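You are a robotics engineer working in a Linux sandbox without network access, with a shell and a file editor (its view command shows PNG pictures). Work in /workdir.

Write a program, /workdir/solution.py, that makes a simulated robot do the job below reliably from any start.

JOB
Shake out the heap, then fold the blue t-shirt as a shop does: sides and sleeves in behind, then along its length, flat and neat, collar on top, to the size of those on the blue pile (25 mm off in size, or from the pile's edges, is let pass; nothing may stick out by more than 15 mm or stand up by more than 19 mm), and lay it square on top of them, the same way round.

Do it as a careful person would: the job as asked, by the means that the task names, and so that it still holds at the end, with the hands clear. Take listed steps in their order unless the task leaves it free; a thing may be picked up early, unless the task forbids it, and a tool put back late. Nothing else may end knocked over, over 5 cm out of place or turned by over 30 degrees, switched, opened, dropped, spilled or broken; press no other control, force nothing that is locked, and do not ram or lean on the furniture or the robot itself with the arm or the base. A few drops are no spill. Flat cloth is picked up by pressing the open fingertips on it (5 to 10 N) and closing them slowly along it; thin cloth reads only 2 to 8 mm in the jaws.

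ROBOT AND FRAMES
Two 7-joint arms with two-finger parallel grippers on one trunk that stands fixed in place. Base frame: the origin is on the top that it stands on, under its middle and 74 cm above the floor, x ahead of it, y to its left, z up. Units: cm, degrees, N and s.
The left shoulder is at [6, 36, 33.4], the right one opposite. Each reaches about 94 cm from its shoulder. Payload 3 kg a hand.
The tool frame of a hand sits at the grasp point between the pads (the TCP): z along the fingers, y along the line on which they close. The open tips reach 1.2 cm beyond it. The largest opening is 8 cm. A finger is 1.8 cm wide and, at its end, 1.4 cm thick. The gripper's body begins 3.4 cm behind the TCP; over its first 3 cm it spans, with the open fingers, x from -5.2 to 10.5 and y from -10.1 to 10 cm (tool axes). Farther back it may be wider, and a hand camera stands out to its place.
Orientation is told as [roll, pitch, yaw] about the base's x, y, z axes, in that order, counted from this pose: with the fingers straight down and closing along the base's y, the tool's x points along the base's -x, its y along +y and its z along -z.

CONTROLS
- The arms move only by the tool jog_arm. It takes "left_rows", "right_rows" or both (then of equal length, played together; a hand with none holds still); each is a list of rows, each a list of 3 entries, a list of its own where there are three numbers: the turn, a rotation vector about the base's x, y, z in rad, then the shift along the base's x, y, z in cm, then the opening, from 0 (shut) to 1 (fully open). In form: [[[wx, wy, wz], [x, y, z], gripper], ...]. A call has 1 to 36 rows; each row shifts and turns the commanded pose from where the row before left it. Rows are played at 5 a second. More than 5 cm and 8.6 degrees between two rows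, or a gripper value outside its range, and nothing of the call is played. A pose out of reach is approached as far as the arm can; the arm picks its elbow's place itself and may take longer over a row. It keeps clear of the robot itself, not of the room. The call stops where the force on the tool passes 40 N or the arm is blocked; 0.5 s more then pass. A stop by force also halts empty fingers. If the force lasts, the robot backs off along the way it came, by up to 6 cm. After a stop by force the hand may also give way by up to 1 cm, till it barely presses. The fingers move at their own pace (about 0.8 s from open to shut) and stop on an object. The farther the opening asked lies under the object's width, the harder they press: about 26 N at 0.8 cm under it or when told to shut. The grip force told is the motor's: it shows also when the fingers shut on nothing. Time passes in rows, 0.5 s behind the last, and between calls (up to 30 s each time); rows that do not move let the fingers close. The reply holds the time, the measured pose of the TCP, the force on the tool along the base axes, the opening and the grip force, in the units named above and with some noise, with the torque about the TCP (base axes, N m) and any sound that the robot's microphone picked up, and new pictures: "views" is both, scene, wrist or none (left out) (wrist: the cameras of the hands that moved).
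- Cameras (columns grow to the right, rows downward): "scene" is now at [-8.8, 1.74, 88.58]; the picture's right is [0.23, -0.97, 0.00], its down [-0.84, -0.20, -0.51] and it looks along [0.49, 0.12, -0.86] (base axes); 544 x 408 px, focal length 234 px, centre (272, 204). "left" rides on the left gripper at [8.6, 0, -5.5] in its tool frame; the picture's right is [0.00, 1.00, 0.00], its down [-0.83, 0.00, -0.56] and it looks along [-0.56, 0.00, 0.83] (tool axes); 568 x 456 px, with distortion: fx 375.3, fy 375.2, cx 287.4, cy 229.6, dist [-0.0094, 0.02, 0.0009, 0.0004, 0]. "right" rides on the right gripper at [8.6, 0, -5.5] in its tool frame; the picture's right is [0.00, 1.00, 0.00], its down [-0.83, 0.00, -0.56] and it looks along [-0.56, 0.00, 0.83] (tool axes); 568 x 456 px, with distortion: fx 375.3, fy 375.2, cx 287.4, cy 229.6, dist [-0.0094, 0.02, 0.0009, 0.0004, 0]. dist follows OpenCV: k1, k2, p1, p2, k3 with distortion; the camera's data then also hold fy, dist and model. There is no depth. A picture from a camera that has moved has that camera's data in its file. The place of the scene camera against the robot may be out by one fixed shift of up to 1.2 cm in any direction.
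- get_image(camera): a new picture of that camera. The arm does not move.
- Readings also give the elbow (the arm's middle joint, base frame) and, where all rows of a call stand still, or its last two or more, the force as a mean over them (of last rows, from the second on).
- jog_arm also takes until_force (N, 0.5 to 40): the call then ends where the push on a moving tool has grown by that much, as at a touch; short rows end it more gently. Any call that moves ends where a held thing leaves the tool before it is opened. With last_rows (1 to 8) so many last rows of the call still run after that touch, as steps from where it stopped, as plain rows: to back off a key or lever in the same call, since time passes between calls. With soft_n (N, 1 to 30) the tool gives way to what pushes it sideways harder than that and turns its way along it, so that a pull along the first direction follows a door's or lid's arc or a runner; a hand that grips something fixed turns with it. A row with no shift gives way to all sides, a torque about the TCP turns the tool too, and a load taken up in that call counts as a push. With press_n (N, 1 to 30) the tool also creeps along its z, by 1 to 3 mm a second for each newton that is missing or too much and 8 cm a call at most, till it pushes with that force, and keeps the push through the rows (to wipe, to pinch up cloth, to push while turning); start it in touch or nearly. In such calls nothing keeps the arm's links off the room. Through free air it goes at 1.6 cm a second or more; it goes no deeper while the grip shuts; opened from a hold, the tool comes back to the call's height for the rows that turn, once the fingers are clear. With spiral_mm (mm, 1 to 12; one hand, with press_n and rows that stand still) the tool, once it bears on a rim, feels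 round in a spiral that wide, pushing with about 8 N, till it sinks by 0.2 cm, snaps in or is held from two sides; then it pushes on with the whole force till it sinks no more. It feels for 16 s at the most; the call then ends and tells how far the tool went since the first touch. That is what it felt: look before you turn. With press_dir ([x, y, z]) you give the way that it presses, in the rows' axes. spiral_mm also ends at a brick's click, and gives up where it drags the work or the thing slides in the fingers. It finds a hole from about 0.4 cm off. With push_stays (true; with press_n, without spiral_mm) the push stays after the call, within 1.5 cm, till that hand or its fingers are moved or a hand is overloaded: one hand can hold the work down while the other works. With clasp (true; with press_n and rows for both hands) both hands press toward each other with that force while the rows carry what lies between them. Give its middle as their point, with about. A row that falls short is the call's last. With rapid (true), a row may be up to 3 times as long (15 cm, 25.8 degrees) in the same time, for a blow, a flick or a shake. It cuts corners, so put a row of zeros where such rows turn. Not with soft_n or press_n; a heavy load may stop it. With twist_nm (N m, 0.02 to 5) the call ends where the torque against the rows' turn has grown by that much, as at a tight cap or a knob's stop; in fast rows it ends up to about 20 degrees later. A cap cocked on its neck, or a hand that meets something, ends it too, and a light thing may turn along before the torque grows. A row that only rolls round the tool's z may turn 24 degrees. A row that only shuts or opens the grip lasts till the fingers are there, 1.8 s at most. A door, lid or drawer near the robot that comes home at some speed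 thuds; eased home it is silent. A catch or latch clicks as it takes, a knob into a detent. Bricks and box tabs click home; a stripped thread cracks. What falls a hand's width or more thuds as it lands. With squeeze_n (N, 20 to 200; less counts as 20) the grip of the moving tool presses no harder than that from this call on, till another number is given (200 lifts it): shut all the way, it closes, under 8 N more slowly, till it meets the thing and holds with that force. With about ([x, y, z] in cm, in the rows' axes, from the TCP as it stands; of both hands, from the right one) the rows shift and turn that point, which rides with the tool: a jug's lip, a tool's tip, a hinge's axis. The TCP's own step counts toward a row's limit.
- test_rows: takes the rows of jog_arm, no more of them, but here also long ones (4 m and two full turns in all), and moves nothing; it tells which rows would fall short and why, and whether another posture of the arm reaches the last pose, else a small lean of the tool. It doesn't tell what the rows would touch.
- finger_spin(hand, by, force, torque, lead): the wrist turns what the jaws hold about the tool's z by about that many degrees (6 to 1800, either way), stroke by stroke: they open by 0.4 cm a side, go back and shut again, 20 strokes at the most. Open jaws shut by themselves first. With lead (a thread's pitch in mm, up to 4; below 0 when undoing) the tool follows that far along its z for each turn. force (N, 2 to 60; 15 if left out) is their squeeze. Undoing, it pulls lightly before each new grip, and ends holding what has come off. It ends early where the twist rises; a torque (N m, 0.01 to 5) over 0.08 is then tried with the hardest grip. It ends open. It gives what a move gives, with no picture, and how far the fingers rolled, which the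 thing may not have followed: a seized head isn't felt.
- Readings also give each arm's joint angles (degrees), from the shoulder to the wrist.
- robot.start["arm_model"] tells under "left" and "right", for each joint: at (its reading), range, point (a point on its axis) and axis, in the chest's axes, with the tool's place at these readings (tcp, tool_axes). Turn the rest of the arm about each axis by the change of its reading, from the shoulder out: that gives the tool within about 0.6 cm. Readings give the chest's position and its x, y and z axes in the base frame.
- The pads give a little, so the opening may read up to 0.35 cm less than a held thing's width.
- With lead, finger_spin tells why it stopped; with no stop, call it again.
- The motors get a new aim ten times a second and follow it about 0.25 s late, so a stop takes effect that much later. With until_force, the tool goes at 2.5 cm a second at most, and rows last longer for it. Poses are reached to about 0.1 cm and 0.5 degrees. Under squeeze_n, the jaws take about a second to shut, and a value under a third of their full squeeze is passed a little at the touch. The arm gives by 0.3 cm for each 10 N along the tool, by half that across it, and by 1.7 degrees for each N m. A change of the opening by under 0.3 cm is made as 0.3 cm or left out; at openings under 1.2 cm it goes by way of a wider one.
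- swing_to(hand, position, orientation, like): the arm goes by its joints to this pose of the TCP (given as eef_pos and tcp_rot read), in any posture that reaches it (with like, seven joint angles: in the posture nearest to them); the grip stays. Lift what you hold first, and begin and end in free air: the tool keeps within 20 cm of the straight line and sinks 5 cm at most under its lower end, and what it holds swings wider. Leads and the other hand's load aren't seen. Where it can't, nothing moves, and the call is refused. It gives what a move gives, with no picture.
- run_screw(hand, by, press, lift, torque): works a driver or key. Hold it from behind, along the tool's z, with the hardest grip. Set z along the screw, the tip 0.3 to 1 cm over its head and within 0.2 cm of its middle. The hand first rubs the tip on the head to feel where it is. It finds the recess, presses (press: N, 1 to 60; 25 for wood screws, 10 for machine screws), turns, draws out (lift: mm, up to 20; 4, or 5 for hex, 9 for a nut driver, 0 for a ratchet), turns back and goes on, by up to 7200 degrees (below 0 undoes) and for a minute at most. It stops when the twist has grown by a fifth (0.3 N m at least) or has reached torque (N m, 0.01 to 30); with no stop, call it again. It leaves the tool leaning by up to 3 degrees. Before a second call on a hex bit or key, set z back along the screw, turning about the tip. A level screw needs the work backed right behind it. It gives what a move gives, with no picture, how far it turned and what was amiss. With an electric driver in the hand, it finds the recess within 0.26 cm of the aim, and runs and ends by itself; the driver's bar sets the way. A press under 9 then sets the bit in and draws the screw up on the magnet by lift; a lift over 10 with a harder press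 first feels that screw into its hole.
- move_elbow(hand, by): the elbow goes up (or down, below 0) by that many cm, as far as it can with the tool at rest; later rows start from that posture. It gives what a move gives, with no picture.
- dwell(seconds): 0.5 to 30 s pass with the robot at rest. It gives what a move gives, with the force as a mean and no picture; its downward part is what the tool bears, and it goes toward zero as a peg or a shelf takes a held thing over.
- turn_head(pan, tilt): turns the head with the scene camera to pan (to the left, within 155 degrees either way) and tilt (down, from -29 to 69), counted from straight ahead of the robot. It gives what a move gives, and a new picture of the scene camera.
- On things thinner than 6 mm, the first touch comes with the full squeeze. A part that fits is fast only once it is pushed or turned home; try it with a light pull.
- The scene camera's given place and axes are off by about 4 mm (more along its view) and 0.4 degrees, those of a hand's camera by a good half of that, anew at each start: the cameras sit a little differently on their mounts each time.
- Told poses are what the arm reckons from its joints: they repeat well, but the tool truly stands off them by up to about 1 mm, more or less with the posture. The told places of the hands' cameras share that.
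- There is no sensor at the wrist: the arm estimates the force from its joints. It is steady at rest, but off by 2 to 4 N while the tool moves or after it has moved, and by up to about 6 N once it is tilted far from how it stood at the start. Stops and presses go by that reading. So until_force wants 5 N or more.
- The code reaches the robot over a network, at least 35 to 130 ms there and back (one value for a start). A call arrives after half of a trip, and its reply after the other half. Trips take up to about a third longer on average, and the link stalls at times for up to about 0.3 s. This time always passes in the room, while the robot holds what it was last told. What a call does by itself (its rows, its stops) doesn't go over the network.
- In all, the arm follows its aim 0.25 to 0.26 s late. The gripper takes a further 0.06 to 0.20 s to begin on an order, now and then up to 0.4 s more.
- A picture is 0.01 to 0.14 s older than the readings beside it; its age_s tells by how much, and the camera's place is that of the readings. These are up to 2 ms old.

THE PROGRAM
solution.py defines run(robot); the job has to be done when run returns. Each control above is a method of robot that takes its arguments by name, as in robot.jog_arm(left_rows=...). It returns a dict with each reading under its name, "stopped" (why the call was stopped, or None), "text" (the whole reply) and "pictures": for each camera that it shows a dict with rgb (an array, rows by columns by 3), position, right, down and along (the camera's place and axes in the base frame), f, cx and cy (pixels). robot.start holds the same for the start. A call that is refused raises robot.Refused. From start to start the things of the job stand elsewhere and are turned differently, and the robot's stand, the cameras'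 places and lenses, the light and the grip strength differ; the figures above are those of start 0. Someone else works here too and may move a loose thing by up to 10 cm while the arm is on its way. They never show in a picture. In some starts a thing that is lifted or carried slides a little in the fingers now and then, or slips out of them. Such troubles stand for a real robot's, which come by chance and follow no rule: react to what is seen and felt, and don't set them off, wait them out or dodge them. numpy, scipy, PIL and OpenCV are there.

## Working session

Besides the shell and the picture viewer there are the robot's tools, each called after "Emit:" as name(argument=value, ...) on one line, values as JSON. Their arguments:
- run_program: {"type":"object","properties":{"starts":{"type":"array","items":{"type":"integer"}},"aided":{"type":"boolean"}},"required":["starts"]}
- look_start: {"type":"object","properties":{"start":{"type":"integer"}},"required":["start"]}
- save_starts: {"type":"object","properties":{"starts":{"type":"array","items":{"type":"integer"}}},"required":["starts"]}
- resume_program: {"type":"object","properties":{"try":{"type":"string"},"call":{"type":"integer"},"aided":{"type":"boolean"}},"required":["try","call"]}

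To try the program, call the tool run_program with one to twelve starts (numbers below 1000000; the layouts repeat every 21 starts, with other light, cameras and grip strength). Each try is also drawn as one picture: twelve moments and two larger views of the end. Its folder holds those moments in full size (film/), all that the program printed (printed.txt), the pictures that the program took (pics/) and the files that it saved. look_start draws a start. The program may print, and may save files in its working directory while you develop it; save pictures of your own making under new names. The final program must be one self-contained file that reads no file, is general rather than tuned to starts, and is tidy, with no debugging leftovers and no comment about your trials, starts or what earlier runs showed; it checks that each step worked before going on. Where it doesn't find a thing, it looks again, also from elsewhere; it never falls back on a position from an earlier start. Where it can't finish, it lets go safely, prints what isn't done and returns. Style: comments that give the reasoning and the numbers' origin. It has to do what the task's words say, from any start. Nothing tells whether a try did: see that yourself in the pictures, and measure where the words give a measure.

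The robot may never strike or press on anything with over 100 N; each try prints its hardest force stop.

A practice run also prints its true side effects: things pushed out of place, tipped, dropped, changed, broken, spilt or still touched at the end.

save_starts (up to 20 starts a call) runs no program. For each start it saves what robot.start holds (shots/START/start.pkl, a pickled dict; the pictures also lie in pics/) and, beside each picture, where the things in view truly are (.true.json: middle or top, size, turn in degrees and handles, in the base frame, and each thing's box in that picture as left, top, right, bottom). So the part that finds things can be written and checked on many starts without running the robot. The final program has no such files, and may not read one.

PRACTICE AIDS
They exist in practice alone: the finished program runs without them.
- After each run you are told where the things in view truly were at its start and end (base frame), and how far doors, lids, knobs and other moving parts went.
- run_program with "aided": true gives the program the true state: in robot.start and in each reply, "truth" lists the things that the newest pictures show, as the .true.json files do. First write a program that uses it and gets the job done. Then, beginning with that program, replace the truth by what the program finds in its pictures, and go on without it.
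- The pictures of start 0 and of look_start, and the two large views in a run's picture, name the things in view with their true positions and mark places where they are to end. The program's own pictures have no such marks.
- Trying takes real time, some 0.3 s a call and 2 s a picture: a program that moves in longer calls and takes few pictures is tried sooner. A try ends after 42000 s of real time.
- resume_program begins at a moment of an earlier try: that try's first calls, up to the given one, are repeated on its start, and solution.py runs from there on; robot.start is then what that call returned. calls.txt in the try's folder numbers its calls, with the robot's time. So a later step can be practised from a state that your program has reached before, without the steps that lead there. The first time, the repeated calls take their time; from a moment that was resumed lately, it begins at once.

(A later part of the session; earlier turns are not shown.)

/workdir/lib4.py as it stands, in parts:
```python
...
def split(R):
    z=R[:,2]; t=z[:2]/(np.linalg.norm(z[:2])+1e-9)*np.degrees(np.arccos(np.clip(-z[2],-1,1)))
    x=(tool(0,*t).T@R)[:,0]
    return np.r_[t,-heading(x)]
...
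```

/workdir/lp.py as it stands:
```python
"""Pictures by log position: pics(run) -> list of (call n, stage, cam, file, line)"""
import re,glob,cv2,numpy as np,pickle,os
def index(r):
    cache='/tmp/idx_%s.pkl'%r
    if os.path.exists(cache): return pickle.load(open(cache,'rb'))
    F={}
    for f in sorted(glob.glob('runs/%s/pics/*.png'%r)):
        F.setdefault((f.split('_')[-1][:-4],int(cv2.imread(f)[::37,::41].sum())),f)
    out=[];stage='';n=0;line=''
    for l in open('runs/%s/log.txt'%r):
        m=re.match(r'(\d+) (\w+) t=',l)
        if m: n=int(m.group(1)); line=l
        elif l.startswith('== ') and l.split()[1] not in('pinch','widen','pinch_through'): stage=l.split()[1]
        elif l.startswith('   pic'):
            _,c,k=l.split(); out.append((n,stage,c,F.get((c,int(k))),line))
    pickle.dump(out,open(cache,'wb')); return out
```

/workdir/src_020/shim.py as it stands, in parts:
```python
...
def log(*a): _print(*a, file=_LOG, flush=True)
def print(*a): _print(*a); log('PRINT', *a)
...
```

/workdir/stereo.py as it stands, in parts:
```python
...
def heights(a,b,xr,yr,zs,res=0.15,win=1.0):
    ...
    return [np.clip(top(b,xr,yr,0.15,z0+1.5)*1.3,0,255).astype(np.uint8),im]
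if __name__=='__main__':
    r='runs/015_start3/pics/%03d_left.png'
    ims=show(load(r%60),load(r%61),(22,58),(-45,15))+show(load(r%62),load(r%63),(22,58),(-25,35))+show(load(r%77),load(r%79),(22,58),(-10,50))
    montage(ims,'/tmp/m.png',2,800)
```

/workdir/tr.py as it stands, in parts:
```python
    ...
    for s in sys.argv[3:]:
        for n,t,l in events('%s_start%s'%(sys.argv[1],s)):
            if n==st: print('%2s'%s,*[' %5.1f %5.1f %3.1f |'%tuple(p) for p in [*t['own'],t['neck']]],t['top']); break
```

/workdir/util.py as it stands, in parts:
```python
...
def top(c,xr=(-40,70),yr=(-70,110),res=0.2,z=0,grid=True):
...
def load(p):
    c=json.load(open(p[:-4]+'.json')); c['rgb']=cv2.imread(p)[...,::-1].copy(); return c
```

View /tmp/m1.png

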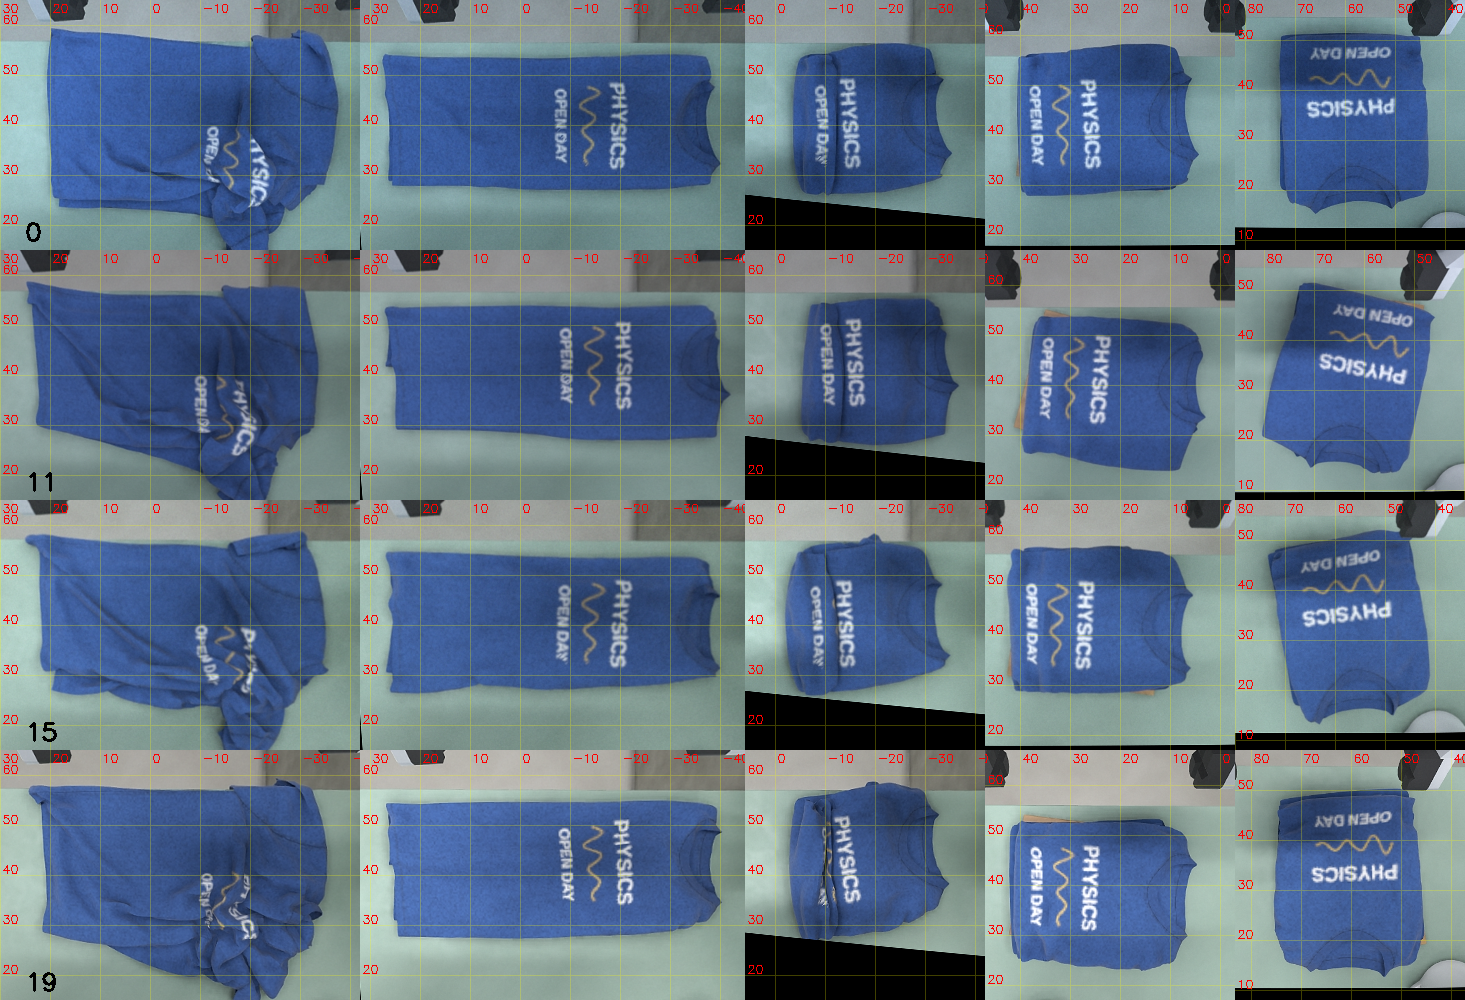

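View /workdir/runs/020_start0/film.png

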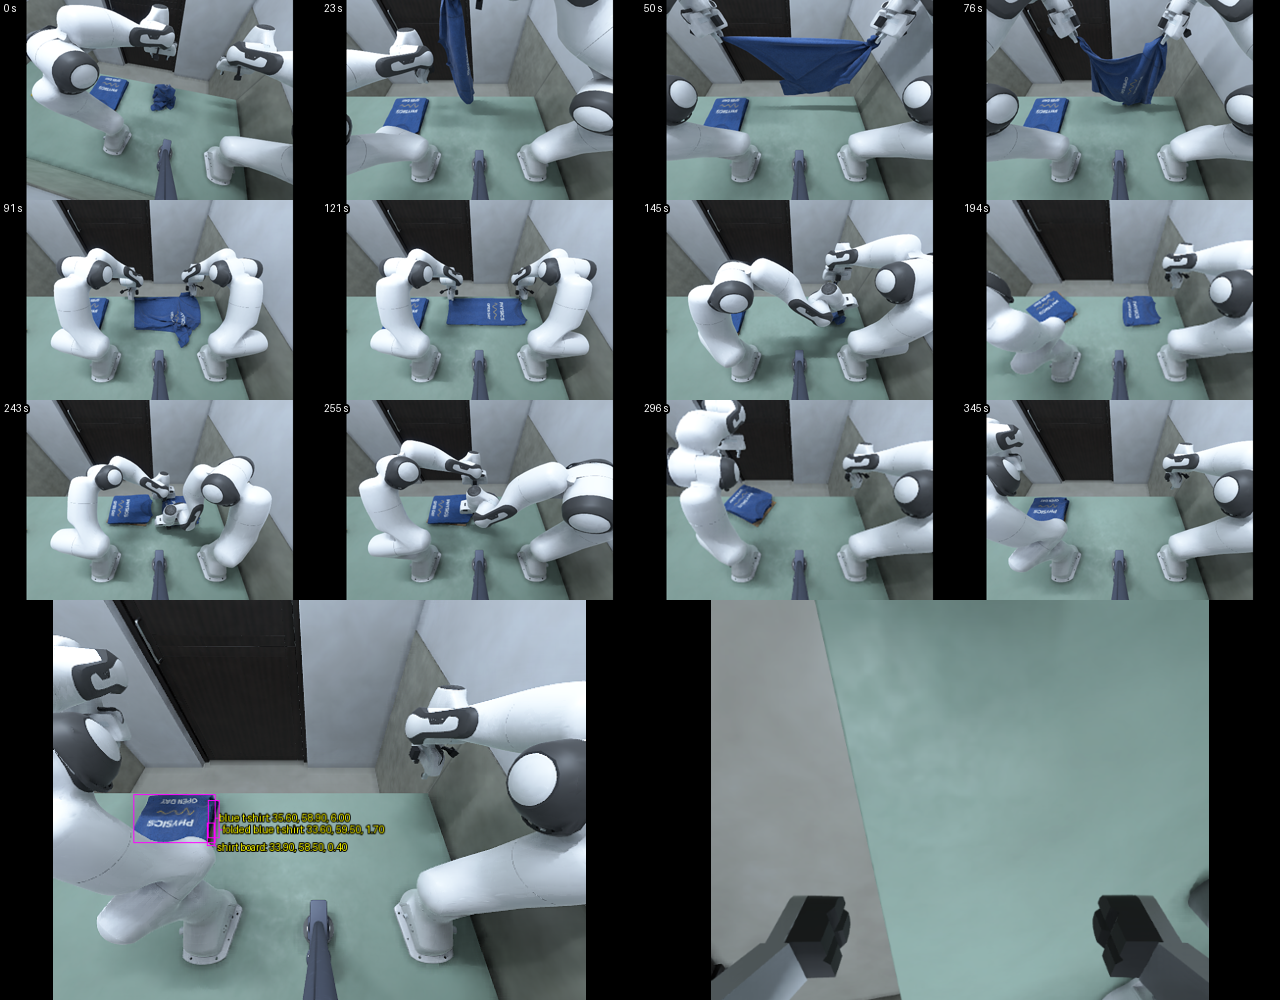

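```bash
cd /workdir; cat > hs.py <<'EOF'
"""height maps from the stereo pairs: hs.py RUN which starts..."""
import sys,re,numpy as np,cv2
from lp import index
from util import *
from stereo import heights
def pairs(r,which):
    I={x[0]:x[3] for x in index(r) if x[2]=='left'}
    N=[int(l.split()[2]) for l in open('runs/%s/log.txt'%r) if l.startswith('STEREO '+which)]
    return [load(I[n]) for n in N[-2:]] if len(N)>=2 else None
if __name__=='__main__':
  rows=[]
  for s in sys.argv[3:]:
    P=pairs('%s_start%s'%(sys.argv[1],s),sys.argv[2])
    if not P: continue
    c=(np.array(P[0]['position'])+P[1]['position'])/2
    z0=0 if sys.argv[2] in('strip','packet') else 4.7
    xr,yr=(c[0]-21,c[0]+24),(c[1]-22,c[1]+22)
    if sys.argv[2]=='strip': xr,yr=(22,60),(-42,30)
    zs=np.arange(z0-1,z0+6.5,0.1); H,C,inf=heights(*P,xr,yr,zs)
    im=cv2.applyColorMap(np.clip((H-z0)/5*255,0,255).astype(np.uint8),cv2.COLORMAP_TURBO); im[C<0.3]=0
    for i in range(15,H.shape[0],22):
        for j in range(10,H.shape[1]-10,28):
            if C[i,j]>0.3: cv2.putText(im,'%d'%round((H[i,j]-z0)*10),(j-8,i+4),0,0.33,(255,255,255),1)
    t=np.clip(top(P[1],xr,yr,0.15,z0+2)*1.3,0,255).astype(np.uint8); cv2.putText(t,s,(25,280),0,0.8,(0,0,0),2)
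    rows.append(np.hstack([t,im]))
  n=2 if sys.argv[2]!='strip' else 1
  while len(rows)%n: rows.append(rows[0]*0)
  cv2.imwrite('/tmp/m.png',np.vstack([np.hstack(rows[i:i+n]) for i in range(0,len(rows),n)]))
EOF
time python3 hs.py 020 end 0 11 15 19 6 14; grep -h "truth" runs/020_start0/log.txt | tail -1; tail -5 runs/020_start0/log.txt | cut -c1-300; cat shots/0/pics/*scene.true.json | head -c 2500
```

```text
   truth [[23.3, 53.3, 5.7], [21.2, 66.6, 5.7], [32.2, 54.0, 5.6], [28.4, 60.9, 5.7]] [17.8, 58.7, 4.9] 0.28 8.8 [[50.3, 73.0, 5.7], [18.2, 71.6, 5.2], [20.2, 44.7, 6.6], [50.9, 46.2, 6.4]] [35.6, 58.9, 6.0]
   pic left 69998
   truth [[23.3, 53.3, 5.7], [21.2, 66.6, 5.7], [32.2, 54.0, 5.6], [28.4, 60.9, 5.7]] [17.8, 58.7, 4.9] 0.28 8.8 [[50.3, 73.0, 5.7], [18.2, 71.6, 5.2], [20.2, 44.7, 6.6], [50.9, 46.2, 6.4]] [35.6, 58.9, 6.0]
STEREO end 125
--> return_pile None ('top_z 8.8', None)
PRINT The shirt lies folded on the pile.
{"time_s": 0.0, "things": [{"name": "blue t-shirt", "centre": [43.8, 10.8, 4.4], "corners": [[50.8, 19.9, 0.3], [29.2, 17.4, 0.7], [36.6, -0.1, 1.0], [51.3, 4.5, 6.1]], "top_z": 14.4, "own_corners": [[42.9, 20.2, 0.4], [45.6, 9.8, 0.2], [31.2, 18.9, 1.2], [49.7, 17.7, 0.1]], "lies_open": 0.12, "neck": [40.6, -0.1, 0.5], "box": [253, 171, 305, 227]}]}
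real	0m20.032s
user	0m19.429s
sys	0m0.729s
```

View /tmp/m.png

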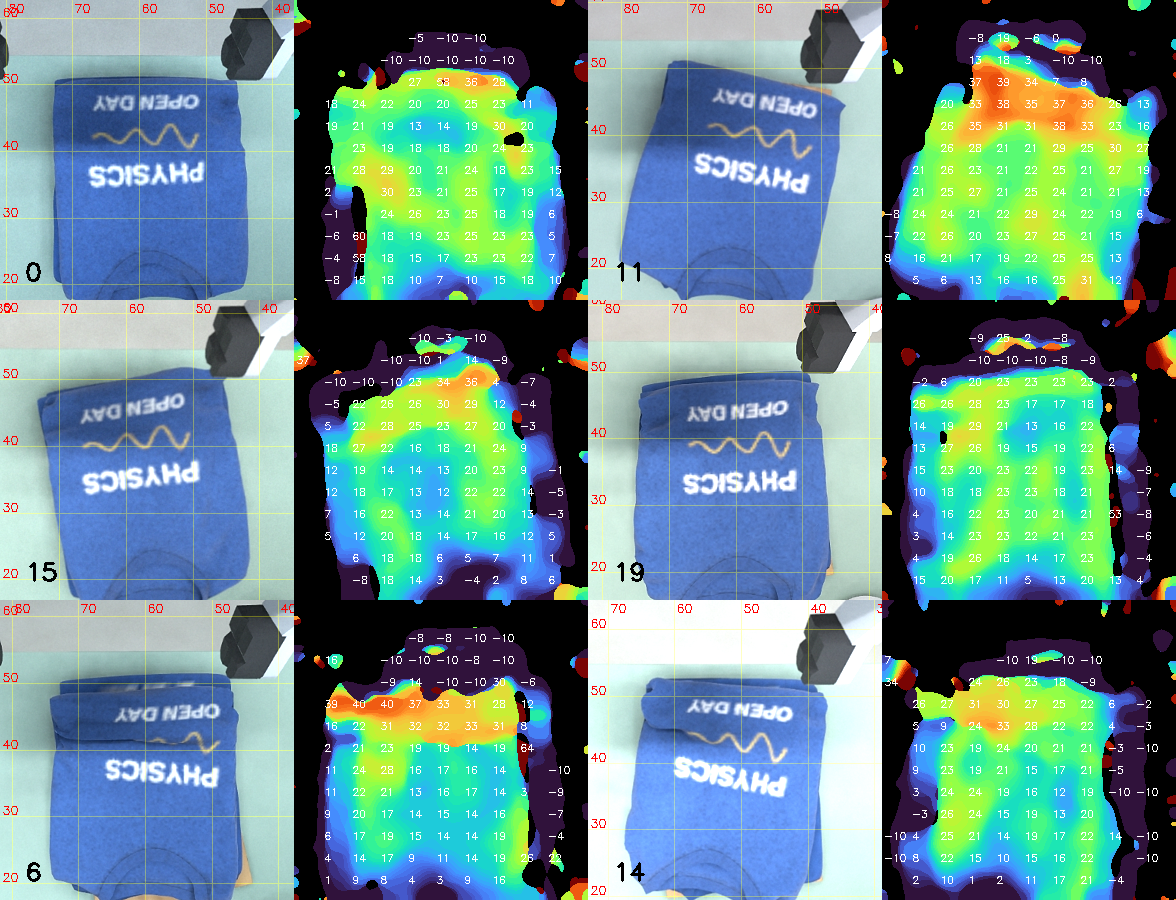

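```bash
cd /workdir; for s in 0 11 15 19 3 6 12 14 17 20; do echo "--- $s"; awk '/^== fold_length/{p=1} p&&/^--> (pinch|see_packet|check_stack|return_pile)/{print}' runs/020_start$s/log.txt | cut -c1-150; done; grep -m1 -A1 "^--> see_pile" runs/020_start0/log.txt | cut -c1-400
```

```text
--- 0
--> pinch None l [28.9 -5.5  1.6] 0.75 8.1 r [51.8 -5.5  1.8] 0.64 3.4
--> pinch_through 0 [0.67, 0.64]
--> see_packet Rect(40.9 -18.5 a=96.7 31.2x26.7) top_z 5.3
--> see_packet Rect(40.9 -18.7 a=95.4 31.3x27.1) top_z 5.3
--> pinch None l [51.5 -4.3  2.1] 0.38 10.7 r [27.8 -6.5  2. ] 0.67 11.5
--> pinch None l [51.6 -4.3  2.1] 0.84 10.9
--> pinch_through 1 [0.78, 0.67]
--> check_stack None ('top_z 8.6', None)
--> return_pile None ('top_z 8.8', None)
--- 11
--> pinch None l [29.4 -6.9  1.8] 0.58 7.2 r [52.3 -7.3  1.8] 0.61 7.4
--> pinch_through 0 [0.58, 0.61]
--> see_packet Rect(40.6 -20.8 a=90.0 31.0x26.8) top_z 5.5
--> see_packet Rect(40.5 -20.8 a=90.0 31.0x27.0) top_z 5.5
--> pinch None l [52.6 -7.6  2.3] 0.81 10.6 r [28.6 -7.5  2. ] 0.84 14.1
--> pinch_through 0 [0.75, 0.84]
--> check_stack None ('top_z 8.8', None)
--> return_pile None ('top_z 8.7', None)
--- 15
--> pinch None l [28.9 -5.3  1.7] 0.61 5.0 r [52.2 -5.1  1.7] 0.42 3.7
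--> pinch None r [52.2 -5.2  1.7] 0.45 5.8
--> pinch_through 1 [0.58, 0.45]
--> see_packet Rect(40.8 -17.7 a=98.4 32.0x25.8) top_z 7.1
--> see_packet Rect(40.8 -17.8 a=98.1 32.2x25.7) top_z 7.1
--> pinch None l [50.2 -2.5  2.2] 0.58 11.6 r [27.8 -5.6  2. ] 0.64 14.3
--> pinch None l [50.1 -2.6  2. ] 0.64 7.2
--> pinch_through 1 [0.48, 0.61]
--> check_stack None ('top_z 9.2', None)
--> return_pile None ('top_z 9.2', None)
--- 19
--> pinch None l [29.4 -5.8  1.6] 0.53 6.1 r [53.  -5.2  1.7] 0.44 2.5
--> pinch None r [53.  -5.3  1.7] 0.48 2.7
--> pinch_through 1 [0.53, 0.48]
--> see_packet Rect(42.3 -18.0 a=99.3 31.3x26.6) top_z 6.6
--> see_packet Rect(42.4 -18.0 a=99.3 31.3x25.6) top_z 6.6
--> pinch None l [51.3 -2.9  1.7] 0.0 2.6 r [29.2 -6.5  2.1] 0.75 17.5
--> pinch None l [51.4 -3.1  2.3] 0.0 12.4
--> pinch None l [51.4 -3.1  2.2] 0.54 9.9
--> pinch_through 2 [0.48, 0.68]
--> check_stack None ('top_z 8.3', None)
--> return_pile None ('top_z 8.3', None)
--- 3
--> pinch None l [28.4 -5.2  1.8] 0.74 8.3 r [52.3 -4.3  1.8] 0.48 5.8
--> pinch None r [52.3 -4.4  1.8] 0.7 8.7
--> pinch_through 1 [0.7, 0.63]
--> see_packet Rect(39.9 -16.5 a=102.1 31.1x23.8) top_z 6.9
--> see_packet Rect(39.6 -17.0 a=101.9 31.2x23.7) top_z 6.9
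--> pinch None l [47.2 -2.2  2.6] 0.48 17.7 r [26.8 -6.   2. ] 0.74 19.6
--> pinch None l [47.1 -2.   2.6] 0.63 15.1
--> pinch_through 1 [0.55, 0.59]
--> check_stack None ('top_z 8.4', None)
--> return_pile None ('top_z 8.3', None)
--- 6
--> pinch None l [29.4 -6.5  1.7] 0.87 6.4 r [52.3 -5.8  1.8] 0.61 3.2
--> pinch_through 0 [0.76, 0.61]
--> see_packet Rect(40.8 -20.4 a=90.0 30.8x26.5) top_z 5.4
--> see_packet Rect(41.1 -20.2 a=92.4 30.7x26.8) top_z 5.4
--> pinch None l [52.5 -6.7  2.1] 0.76 8.1 r [28.9 -7.6  2. ] 1.1 12.6
--> pinch_through 0 [0.68, 1.06]
--> check_stack None ('top_z 9.8', None)
--> return_pile None ('top_z 9.6', None)
--- 12
--> pinch None l [29.2 -4.7  1.8] 0.69 10.8 r [54.  -4.3  1.8] 0.44 5.8
--> pinch None r [54.  -4.2  1.8] 0.62 7.4
--> pinch_through 1 [0.69, 0.62]
--> see_packet Rect(42.6 -17.8 a=91.0 31.1x27.8) top_z 6.8
--> see_packet Rect(42.6 -17.8 a=91.0 31.1x28.3) top_z 6.8
--> pinch None l [55.  -4.4  2.1] 0.85 8.4 r [29.9 -4.6  2.3] 0.85 19.6
--> pinch_through 0 [0.71, 0.83]
--> check_stack None ('top_z 8.7', None)
--> return_pile None ('top_z 8.4', None)
--- 14
--> pinch None l [29.4 -5.7  1.6] 0.58 7.5 r [53.4 -5.9  1.7] 0.41 5.5
--> pinch None r [53.4 -6.   1.7] 0.45 3.7
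--> pinch_through 1 [0.57, 0.45]
--> see_packet Rect(42.1 -18.0 a=93.6 30.1x27.3) top_z 6.8
--> see_packet Rect(41.5 -17.8 a=95.7 30.1x25.9) top_z 6.8
--> pinch None l [51.6 -4.1  2.3] 0.64 9.7 r [29.  -6.   2.2] 0.88 13.5
--> pinch_through 0 [0.6, 0.85]
--> check_stack None ('top_z 9.3', None)
--> return_pile None ('top_z 9.3', None)
--- 17
--> pinch None l [28.5 -5.2  1.7] 0.74 9.6 r [53.1 -4.3  1.7] 0.35 5.3
--> pinch None r [53.2 -4.3  1.7] 0.43 7.2
--> pinch None r [53.2 -4.3  1.7] 0.39 3.7
--> pinch_through 2 [0.7, 0.39]
--> see_packet Rect(41.6 -15.5 a=95.4 30.2x28.6) top_z 8.9
--> see_packet Rect(41.5 -15.4 a=97.0 30.3x28.5) top_z 8.9
--> pinch None l [52.7 -1.1  2.1] 0.23 9.8 r [27.5 -4.2  2.2] 0.82 16.2
--> pinch None l [52.8 -1.1  2.2] 0.39 10.1
--> pinch None l [52.7 -1.1  2.2] 0.62 10.2
--> pinch_through 2 [0.55, 0.7]
--> check_stack None ('top_z 8.9', None)
--- 20
--> pinch None l [29.4 -6.2  1.7] 0.78 8.6 r [52.9 -5.1  1.7] 0.48 3.3
--> pinch_through 0 [0.78, 0.48]
--> see_packet Rect(41.6 -19.5 a=83.5 34.0x25.4) top_z 5.8
--> see_packet Rect(42.9 -19.4 a=90.0 32.8x25.8) top_z 5.8
--> pinch None l [54.2 -5.2  2. ] 0.68 0.1 r [31.7 -5.1  2.5] 0.58 4.0
--> pinch_through 0 [0.65, 0.54]
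--> check_stack None ('top_z 9.0', None)
--> return_pile None ('top_z 9.0', None)
--> see_pile None (Rect(35.0 59.6 a=-0.0 35.2x27.5), [('folde', 35.1, 60.3, 92.0), ('folde', 34.5, 59.8, 89.0)])
== slide_pile [90.   7.   0.  18.2]
```

```bash
cd /workdir; ./lg 020_start0 260 | awk '/^== see_strip/{p=1} /^== fetch_pile/{p=0} /^== draw_onto/{p=1} /^== return_pile/{p=0} p' | grep -v "   pic" | cut -c1-230
```

```text
== see_strip
37 jog_arm t=126.0 real=2 L [42.93,-0.03,51.01] [-9,28,-5] 7.97 F [1.1,2.1,1.3] R [49.97,-37.97,25.96] [10,0,90] 8.0 F [-0.6,0.7,-1.4] 
   truth [[47.3,26.8,0.4],[32.7,25.6,0.2],[46.9,-23.4,0.1],[39.2,-25.5,0.5]] [40.5,-37.2,0.2] 0.5 3.1 [[54.5,27.4,1.7],[29.3,26.8,1.1],[29.4,-37.4,1.4],[54.0,-35.9,2.1]] [40.9,-8.3,0.8]
38 jog_arm t=127.2 real=1 L [47.1,-9.04,39.94] [-2,33,-1] 7.97 F [-0.3,4.7,1.1] R [49.98,-37.94,25.94] [10,0,90] 8.0 F [-0.9,1.3,-1.2] 
   truth [[47.3,26.8,0.4],[32.7,25.6,0.2],[46.9,-23.4,0.1],[39.2,-25.5,0.5]] [40.5,-37.2,0.2] 0.5 3.1 [[54.5,27.4,1.7],[29.3,26.8,1.1],[29.4,-37.4,1.4],[54.0,-35.9,2.1]] [40.9,-8.3,0.8]
STEREO strip 38
39 jog_arm t=129.0 real=1 L [47.03,4.93,39.98] [0,34,0] 7.97 F [1.2,2.9,1.9] R [49.98,-37.98,25.92] [10,0,90] 8.0 F [-0.1,1.3,-0.6] 
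   truth [[47.3,26.8,0.4],[32.7,25.6,0.2],[46.9,-23.4,0.1],[39.2,-25.5,0.5]] [40.5,-37.2,0.2] 0.5 3.1 [[54.5,27.4,1.7],[29.3,26.8,1.1],[29.4,-37.4,1.4],[54.0,-35.9,2.1]] [40.9,-8.3,0.8]
STEREO strip 39
--> see_strip (Rect(40.2 -22.6 a=89.8 34.3x26.0),array([1.6,0.2])) ('top_z 3.1',None)
== fold_length Rect(40.2 -22.6 a=89.8 34.3x26.0)
40 jog_arm t=132.0 real=2 L [28.71,8.56,24.06] [0,5,180] 6.76 F [2.3,1.1,1.4] R [51.69,-19.43,24.04] [0,-20,-180] 6.79 F [-0.5,3.0,-2.1] 
   truth [[47.3,26.8,0.4],[32.7,25.6,0.2],[46.9,-23.4,0.1],[39.2,-25.5,0.5]] [40.5,-37.2,0.2] 0.5 3.1 [[54.5,27.4,1.7],[29.3,26.8,1.1],[29.4,-37.4,1.4],[54.0,-35.9,2.1]] [40.9,-8.3,0.8]
41 jog_arm t=133.7 real=1 L [28.97,-5.32,16.02] [0,5,-180] 6.76 F [0.2,2.0,0.4] R [51.59,-5.59,16.09] [0,-20,179] 6.79 F [-1.6,4.0,-2.4] 
   truth [[47.3,26.8,0.4],[32.7,25.6,0.2],[46.9,-23.4,0.1],[39.2,-25.5,0.5]] [40.5,-37.2,0.2] 0.5 3.1 [[54.5,27.4,1.7],[29.3,26.8,1.1],[29.4,-37.4,1.4],[54.0,-35.9,2.1]] [40.9,-8.3,0.8]
== pinch_through {'left': (array([28.8,-5.4, 1.4]),array([[ 1. ,-0. , 0.1],
       [-0. ,-1. ,-0. ],
       [ 0.1,-0. ,-1. ]])),'right': (array([51.7,-5.5, 1.4]),array([[ 0.9,-0. ,-0.3],
       [-0. ,-1. , 0. ],
       [-0.3, 0. ,-0.9]]))} 0.85 {'left': 0.45,'right': 0.45}
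== pinch {'left': (array([28.8,-5.4, 1.4]),array([[ 1. ,-0. , 0.1],
       [-0. ,-1. ,-0. ],
       [ 0.1,-0. ,-1. ]])),'right': (array([51.7,-5.5, 1.4]),array([[ 0.9,-0. ,-0.3],
       [-0. ,-1. , 0. ],
       [-0.3, 0. ,-0.9]]))} 0.85
42 jog_arm t=134.7 real=1 L [28.83,-5.42,8.49] [0,5,-180] 6.76 F [0.5,2.2,1.9] R [51.64,-5.45,8.66] [0,-20,180] 6.79 F [-0.1,2.9,-1.5] 
   truth [[47.3,26.8,0.4],[32.7,25.6,0.2],[46.9,-23.4,0.1],[39.2,-25.5,0.5]] [40.5,-37.2,0.2] 0.5 3.1 [[54.5,27.4,1.7],[29.3,26.8,1.1],[29.4,-37.4,1.4],[54.0,-35.9,2.1]] [40.9,-8.3,0.8]
43 jog_arm t=140.1 real=75 L [28.9,-5.48,1.63] [0,5,180] 0.75 F [2.0,1.7,8.1] R [51.76,-5.5,1.8] [0,-20,-180] 0.64 F [-1.0,2.1,3.4] 
   truth [[48.0,23.9,0.4],[33.5,23.9,0.2],[47.4,-20.7,0.1],[39.6,-23.0,0.5]] [41.0,-34.6,0.2] 0.47 3.7 [[55.0,24.4,1.9],[30.2,25.3,1.1],[30.0,-34.8,1.6],[54.7,-33.0,2.2]] [41.2,-7.7,0.9]
--> pinch None l [28.9 -5.5  1.6] 0.75 8.1 r [51.8 -5.5  1.8] 0.64 3.4
44 jog_arm t=142.2 real=47 L [28.77,-5.46,2.17] [0,5,180] 0.67 F [0.9,3.4,0.9] R [51.66,-5.53,2.37] [0,-20,-180] 0.64 F [-0.3,3.0,-1.1] 
   truth [[48.0,23.9,0.4],[33.5,23.9,0.2],[47.4,-20.7,0.1],[39.6,-23.0,0.5]] [41.0,-34.6,0.2] 0.47 4.1 [[55.1,24.4,1.8],[30.2,25.3,1.1],[29.9,-34.8,1.6],[54.7,-33.0,2.2]] [41.2,-7.7,0.9]
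--> pinch_through 0 [0.67,0.64]
45 jog_arm t=145.2 real=53 L [28.33,-27.5,23.98] [30,4,-179] 0.61 F [0.2,2.7,-0.5] R [52.16,-27.47,23.97] [0,-20,180] 0.64 F [-1.8,3.6,-2.6] 
   truth [[47.2,-15.1,0.4],[33.2,-15.3,0.2],[45.9,-26.0,3.6],[38.2,-27.4,3.8]] [41.2,-36.5,0.2] 0.19 25.5 [[54.1,-14.0,1.9],[28.9,-14.8,1.7],[31.3,-37.9,1.3],[54.2,-35.7,1.4]] [41.0,-27.0,9.6]
46 jog_arm t=147.6 real=49 L [28.35,-7.86,3.1] [15,5,-180] 0.61 F [0.2,3.1,2.4] R [52.16,-7.89,3.12] [16,-20,177] 0.64 F [-1.5,3.6,0.0] 
   truth [[47.1,-14.9,0.3],[33.2,-15.4,0.1],[45.9,-20.2,2.8],[39.5,-21.9,1.1]] [42.0,-32.6,0.2] 0.24 5.0 [[54.3,-5.4,0.1],[27.1,-5.9,1.1],[29.9,-32.9,0.8],[55.6,-30.3,2.3]] [41.1,-15.7,1.7]
47 jog_arm t=154.2 real=138 L [28.31,-6.83,12.06] [15,5,-180] 4.03 F [-0.4,1.2,0.5] R [52.15,-6.97,12.03] [16,-20,177] 4.03 F [-1.1,4.2,-2.7] 
   truth [[47.1,-14.9,0.3],[33.2,-15.4,0.1],[45.8,-20.2,2.8],[39.5,-22.0,1.1]] [42.0,-32.6,0.2] 0.24 5.3 [[54.0,-4.6,1.3],[27.2,-5.0,0.9],[29.9,-33.0,0.8],[55.6,-30.3,2.3]] [41.1,-15.6,1.8]
48 swing_to t=155.8 real=1 L [28.29,-6.88,12.02] [15,5,180] 4.03 F [-0.1,1.8,-0.3] R [52.16,-6.99,12.0] [16,-20,177] 4.03 F [-1.1,4.2,-2.7] 
   truth [[47.1,-14.9,0.3],[33.2,-15.4,0.1],[45.8,-20.2,2.8],[39.5,-22.0,1.1]] [42.0,-32.6,0.2] 0.24 5.3 [[54.0,-4.6,1.3],[27.2,-5.0,0.9],[29.9,-33.0,0.8],[55.6,-30.3,2.3]] [41.1,-15.6,1.8]
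49 jog_arm t=156.8 real=1 L [28.31,7.24,21.03] [15,5,180] 8.0 F [-1.2,0.0,-1.2] R [52.07,-20.93,21.01] [15,-20,177] 8.0 F [-0.5,3.6,-2.1] 
   truth [[47.1,-14.9,0.3],[33.2,-15.4,0.1],[45.8,-20.2,2.8],[39.5,-22.0,1.1]] [42.0,-32.6,0.2] 0.24 5.3 [[54.0,-4.6,1.3],[27.2,-5.0,0.9],[29.9,-33.0,0.8],[55.6,-30.3,2.3]] [41.1,-15.6,1.8]
50 jog_arm t=159.6 real=2 L [48.09,30.02,40.12] [-5,9,-30] 8.0 F [-1.6,1.4,0.7] R [50.02,-38.03,26.04] [10,0,90] 8.0 F [-0.6,2.4,-1.0] 
   truth [[47.1,-14.9,0.3],[33.2,-15.4,0.1],[45.8,-20.2,2.8],[39.5,-22.0,1.1]] [42.0,-32.6,0.2] 0.24 5.3 [[54.0,-4.6,1.3],[27.2,-5.0,0.9],[29.9,-33.0,0.8],[55.6,-30.3,2.3]] [41.1,-15.6,1.8]
== see_packet Rect(40.2 -22.6 a=89.8 34.3x26.0)
51 jog_arm t=161.1 real=2 L [49.05,-10.7,45.04] [-12,22,-6] 8.0 F [0.2,3.0,1.1] R [50.02,-38.01,26.04] [10,0,90] 8.0 F [0.0,1.0,-1.2] 
   truth [[47.1,-14.9,0.3],[33.2,-15.4,0.1],[45.8,-20.2,2.8],[39.5,-22.0,1.1]] [42.0,-32.6,0.2] 0.24 5.3 [[54.0,-4.6,1.3],[27.2,-5.0,0.9],[29.9,-33.0,0.8],[55.6,-30.3,2.3]] [41.1,-15.6,1.8]
--> see_packet Rect(40.9 -18.5 a=96.7 31.2x26.7) top_z 5.3
== draw_onto_pile Rect(40.9 -18.7 a=95.4 31.3x27.1)
79 jog_arm t=235.9 real=2 L [51.6,9.78,23.97] [0,-12,-175] 5.19 F [0.9,1.1,1.4] R [27.74,-20.43,24.06] [15,-19,-177] 5.19 F [1.5,2.6,-4.2] 
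   truth [[47.1,-14.9,0.3],[33.2,-15.4,0.1],[45.8,-20.2,2.8],[39.5,-22.0,1.1]] [42.0,-32.6,0.2] 0.24 5.3 [[54.0,-4.6,1.3],[27.2,-5.0,0.9],[29.9,-33.0,0.8],[55.6,-30.3,2.3]] [41.1,-15.6,1.8]
80 jog_arm t=236.9 real=1 L [51.54,-4.21,16.06] [0,-12,-174] 5.19 F [1.2,2.4,1.1] R [27.8,-6.43,16.03] [2,3,-174] 5.19 F [0.2,2.3,-1.3] 
   truth [[47.1,-14.9,0.3],[33.2,-15.4,0.1],[45.8,-20.2,2.8],[39.5,-22.0,1.1]] [42.0,-32.6,0.2] 0.24 5.3 [[54.0,-4.6,1.3],[27.2,-5.0,0.9],[29.9,-33.0,0.8],[55.6,-30.3,2.3]] [41.1,-15.6,1.8]
== pinch_through {'left': (array([51.5,-4.2, 1.6]),array([[ 1. , 0.1,-0.2],
       [ 0.1,-1. ,-0. ],
       [-0.2,-0. ,-1. ]])),'right': (array([27.7,-6.4, 1.6]),array([[ 1. , 0.1, 0.1],
       [ 0.1,-1. , 0. ],
       [ 0.1,-0. ,-1. ]]))} 0.65 {'left': 0.45,'right': 0.45}
== pinch {'left': (array([51.5,-4.2, 1.6]),array([[ 1. , 0.1,-0.2],
       [ 0.1,-1. ,-0. ],
       [-0.2,-0. ,-1. ]])),'right': (array([27.7,-6.4, 1.6]),array([[ 1. , 0.1, 0.1],
       [ 0.1,-1. , 0. ],
       [ 0.1,-0. ,-1. ]]))} 0.65
81 jog_arm t=238.1 real=1 L [51.59,-4.16,8.78] [0,-12,-174] 5.19 F [0.0,1.1,1.9] R [27.69,-6.37,8.68] [0,5,-175] 5.19 F [0.9,1.7,-1.5] 
   truth [[47.1,-14.9,0.3],[33.2,-15.4,0.1],[45.8,-20.2,2.8],[39.5,-22.0,1.1]] [42.0,-32.6,0.2] 0.24 5.3 [[54.0,-4.6,1.3],[27.2,-5.0,0.9],[29.9,-33.0,0.8],[55.6,-30.3,2.3]] [41.1,-15.6,1.8]
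82 jog_arm t=242.7 real=94 L [51.53,-4.33,2.06] [0,-11,-175] 0.38 F [-2.1,1.8,10.7] R [27.81,-6.47,1.99] [0,5,-175] 0.67 F [-2.0,-0.3,11.5] 
   truth [[47.0,-14.5,0.3],[33.2,-15.2,0.1],[46.0,-19.6,2.8],[39.5,-21.6,1.2]] [41.9,-31.8,0.2] 0.25 4.5 [[53.9,-3.5,0.7],[27.4,-5.1,0.6],[29.5,-32.3,0.9],[55.6,-29.4,2.4]] [41.1,-14.9,1.6]
--> pinch None l [51.5 -4.3  2.1] 0.38 10.7 r [27.8 -6.5  2. ] 0.67 11.5
83 jog_arm t=244.1 real=31 L [51.47,-4.18,2.47] [0,-12,-175] 0.38 F [-2.2,1.6,2.7] R [27.73,-6.49,2.45] [0,5,-175] 0.67 F [-0.5,1.4,-1.4] 
   truth [[47.0,-14.5,0.3],[33.2,-15.2,0.1],[46.0,-19.6,2.8],[39.5,-21.6,1.2]] [41.9,-31.8,0.2] 0.25 4.8 [[53.8,-3.4,1.0],[27.3,-5.2,0.9],[29.5,-32.3,0.9],[55.6,-29.5,2.4]] [41.1,-15.0,1.7]
84 jog_arm t=245.7 real=52 L [51.47,-4.16,2.51] [0,-12,-175] 5.22 F [-1.5,2.2,2.3] R [27.73,-6.5,2.46] [0,5,-175] 0.67 F [-0.5,1.3,-1.4] 
   truth [[46.9,-14.7,0.3],[33.2,-15.2,0.1],[45.7,-20.0,2.8],[39.3,-21.7,1.1]] [41.7,-32.0,0.2] 0.24 4.8 [[53.5,-5.0,0.7],[27.3,-5.2,1.0],[29.3,-32.4,0.8],[55.2,-29.8,2.5]] [41.0,-15.4,1.7]
== pinch {'left': (array([51.5,-4.2, 1.6]),array([[ 1. , 0.1,-0.2],
       [ 0.1,-1. ,-0. ],
       [-0.2,-0. ,-1. ]]))} 0.87
85 jog_arm t=247.0 real=33 L [51.56,-4.13,8.77] [0,-12,-174] 7.02 F [0.6,1.5,1.7] R [27.72,-6.48,2.45] [0,5,-175] 0.67 F [-0.7,1.4,-1.6] 
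   truth [[46.9,-14.7,0.3],[33.2,-15.2,0.1],[45.7,-19.9,2.8],[39.4,-21.7,1.1]] [41.7,-32.0,0.2] 0.24 5.1 [[53.5,-3.9,0.9],[27.3,-5.2,0.9],[29.3,-32.4,0.8],[55.2,-29.7,2.4]] [41.0,-15.2,1.7]
86 jog_arm t=251.4 real=114 L [51.62,-4.33,2.11] [0,-12,-175] 0.84 F [-1.6,-0.4,10.9] R [27.73,-6.5,2.46] [0,5,-175] 0.67 F [-0.6,1.5,-1.6] 
   truth [[47.0,-13.6,0.3],[33.4,-15.0,0.1],[46.5,-18.5,2.8],[40.2,-21.1,1.2]] [43.2,-31.0,0.2] 0.24 5.0 [[53.9,-3.1,0.5],[27.3,-5.2,1.0],[30.3,-32.2,0.9],[56.7,-27.8,2.4]] [41.4,-14.3,1.7]
--> pinch None l [51.6 -4.3  2.1] 0.84 10.9
87 jog_arm t=252.8 real=40 L [51.55,-4.18,2.53] [0,-12,-175] 0.78 F [-0.6,0.6,1.1] R [27.73,-6.49,2.46] [0,5,-175] 0.67 F [-0.6,1.6,-1.4] 
   truth [[47.0,-13.6,0.3],[33.4,-15.0,0.1],[46.5,-18.5,2.8],[40.2,-21.1,1.2]] [43.2,-31.0,0.2] 0.24 5.2 [[53.8,-3.3,0.8],[27.3,-5.2,1.0],[30.3,-32.2,0.9],[56.7,-27.7,2.4]] [41.4,-14.3,1.7]
--> pinch_through 1 [0.78,0.67]
88 jog_arm t=254.9 real=60 L [54.98,3.37,16.92] [0,-12,-179] 0.75 F [-1.0,0.6,1.7] R [30.17,2.72,16.93] [0,5,-178] 0.64 F [2.3,2.4,-1.3] 
   truth [[50.2,0.4,0.2],[36.0,-0.2,0.2],[49.3,-3.3,2.5],[42.8,-6.3,1.0]] [45.6,-17.4,0.2] 0.19 19.0 [[57.2,4.0,15.1],[30.0,3.9,14.5],[32.9,-18.0,0.8],[59.0,-14.3,2.3]] [44.2,-1.7,6.1]
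89 jog_arm t=258.5 real=88 L [54.23,37.42,7.83] [-15,-12,-177] 0.75 F [-0.4,-0.1,3.0] R [29.3,36.7,7.67] [-15,4,-179] 0.64 F [-0.7,0.2,-1.1] 
   truth [[49.3,12.8,5.6],[36.0,10.5,5.7],[48.3,21.7,5.6],[41.6,17.7,5.7]] [44.0,7.1,4.9] 0.27 9.8 [[56.3,38.2,5.9],[29.1,37.9,5.1],[31.0,7.3,5.4],[57.9,9.9,6.6]] [43.4,24.9,6.0]
90 jog_arm t=261.7 real=60 L [54.18,38.41,16.78] [-15,-12,-177] 3.97 F [0.3,2.9,-0.2] R [29.23,37.73,16.67] [-15,5,-179] 4.03 F [1.5,0.7,-2.1] 
   truth [[49.3,12.8,5.6],[36.0,10.5,5.7],[48.3,21.7,5.6],[41.6,17.7,5.7]] [44.0,7.1,4.9] 0.28 8.6 [[55.7,40.5,6.5],[29.0,39.3,5.8],[31.1,7.3,5.3],[57.9,9.8,6.6]] [43.4,25.0,6.0]
91 jog_arm t=262.8 real=1 L [54.16,52.5,25.81] [-15,-12,-177] 7.95 F [1.5,1.5,1.4] R [29.28,23.81,25.61] [-16,5,-179] 8.0 F [1.1,3.6,-3.0] 
   truth [[49.3,12.8,5.6],[36.0,10.5,5.7],[48.3,21.7,5.6],[41.6,17.7,5.7]] [44.0,7.1,4.9] 0.28 8.6 [[55.7,40.5,6.5],[29.0,39.3,5.8],[31.1,7.3,5.3],[57.9,9.8,6.6]] [43.4,25.0,6.0]
92 swing_to t=264.4 real=1 L [54.15,52.44,25.77] [-15,-12,-177] 7.95 F [0.9,2.4,2.0] R [29.31,23.81,25.6] [-15,5,-179] 8.0 F [0.1,1.7,-3.0] 
   truth [[49.3,12.8,5.6],[36.0,10.5,5.7],[48.3,21.7,5.6],[41.6,17.7,5.7]] [44.0,7.1,4.9] 0.28 8.6 [[55.7,40.5,6.5],[29.0,39.3,5.8],[31.1,7.3,5.3],[57.9,9.8,6.6]] [43.4,25.0,6.0]
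93 jog_arm t=266.9 real=2 L [48.02,30.04,40.06] [-5,8,-30] 7.95 F [0.3,2.5,-0.4] R [49.94,-37.97,26.05] [10,0,90] 8.0 F [0.3,3.4,-1.7] 
   truth [[49.3,12.8,5.6],[36.0,10.5,5.7],[48.3,21.7,5.6],[41.6,17.7,5.7]] [44.0,7.1,4.9] 0.28 8.6 [[55.7,40.5,6.5],[29.0,39.3,5.8],[31.1,7.3,5.3],[57.9,9.8,6.6]] [43.4,25.0,6.0]
== check_stack [1.6 0.2]
94 jog_arm t=268.1 real=4 L [51.08,23.12,44.99] [0,34,0] 7.95 F [-0.6,3.6,1.2] R [50.02,-38.04,25.95] [10,0,90] 8.0 F [0.1,1.6,-1.2] 
   truth [[49.3,12.8,5.6],[36.0,10.5,5.7],[48.3,21.7,5.6],[41.6,17.7,5.7]] [44.0,7.1,4.9] 0.28 8.6 [[55.7,40.5,6.5],[29.0,39.3,5.8],[31.1,7.3,5.3],[57.9,9.8,6.6]] [43.4,25.0,6.0]
95 jog_arm t=269.0 real=1 L [51.06,16.1,39.92] [0,34,0] 7.95 F [0.1,3.8,3.7] R [50.02,-37.96,25.92] [10,0,90] 8.0 F [0.3,1.7,-0.5] 
   truth [[49.3,12.8,5.6],[36.0,10.5,5.7],[48.3,21.7,5.6],[41.6,17.7,5.7]] [44.0,7.1,4.9] 0.28 8.6 [[55.7,40.5,6.5],[29.0,39.3,5.8],[31.1,7.3,5.3],[57.9,9.8,6.6]] [43.4,25.0,6.0]
STEREO stack 95
96 jog_arm t=270.8 real=2 L [51.14,29.93,40.05] [0,34,0] 7.95 F [-0.6,1.5,0.4] R [50.02,-37.99,25.92] [10,0,90] 8.0 F [0.2,2.1,-1.0] 
   truth [[49.3,12.8,5.6],[36.0,10.5,5.7],[48.3,21.7,5.6],[41.6,17.7,5.7]] [44.0,7.1,4.9] 0.28 8.6 [[55.7,40.5,6.5],[29.0,39.3,5.8],[31.1,7.3,5.3],[57.9,9.8,6.6]] [43.4,25.0,6.0]
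STEREO stack 96
--> check_stack None ('top_z 8.6',None)
```

```bash
cd /workdir; python3 hs.py 020 strip 0 19 17; python3 - <<'EOF'
import re,collections
for s in (0,11,6):
    T=collections.OrderedDict(); st=''
    for l in open('runs/020_start%d/log.txt'%s):
        if l.startswith('== ') and l.split()[1] not in('pinch','widen','pinch_through','see_pile','slide_pile'): st=l.split()[1]
        m=re.match(r'\d+ \w+ t=\S+ real=(\d+)',l)
        if m: T[st]=T.get(st,0)+int(m[1])
    print(s,dict(T),sum(T.values()))
EOF
```

```text
0 {'': 2, 'find_pile': 3, 'pick_up': 228, 'take_lowest': 521, 'hold_up': 405, 'change_corner': 340, 'lay_face_up': 126, 'fold_line': 307, 'see_strip': 4, 'fold_length': 370, 'see_packet': 4, 'fetch_pile': 61, 'draw_onto_pile': 580, 'check_stack': 7, 'return_pile': 350} 3308
11 {'': 1, 'find_pile': 3, 'pick_up': 334, 'take_lowest': 368, 'hold_up': 422, 'change_corner': 224, 'lay_face_up': 146, 'fold_line': 311, 'see_strip': 4, 'fold_length': 293, 'see_packet': 4, 'fetch_pile': 84, 'draw_onto_pile': 537, 'check_stack': 5, 'return_pile': 586} 3322
6 {'': 1, 'find_pile': 3, 'pick_up': 348, 'take_lowest': 572, 'hold_up': 552, 'change_corner': 677, 'lay_face_up': 129, 'fold_line': 537, 'see_strip': 5, 'fold_length': 384, 'see_packet': 5, 'fetch_pile': 64, 'draw_onto_pile': 347, 'check_stack': 5, 'return_pile': 245} 3874
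```

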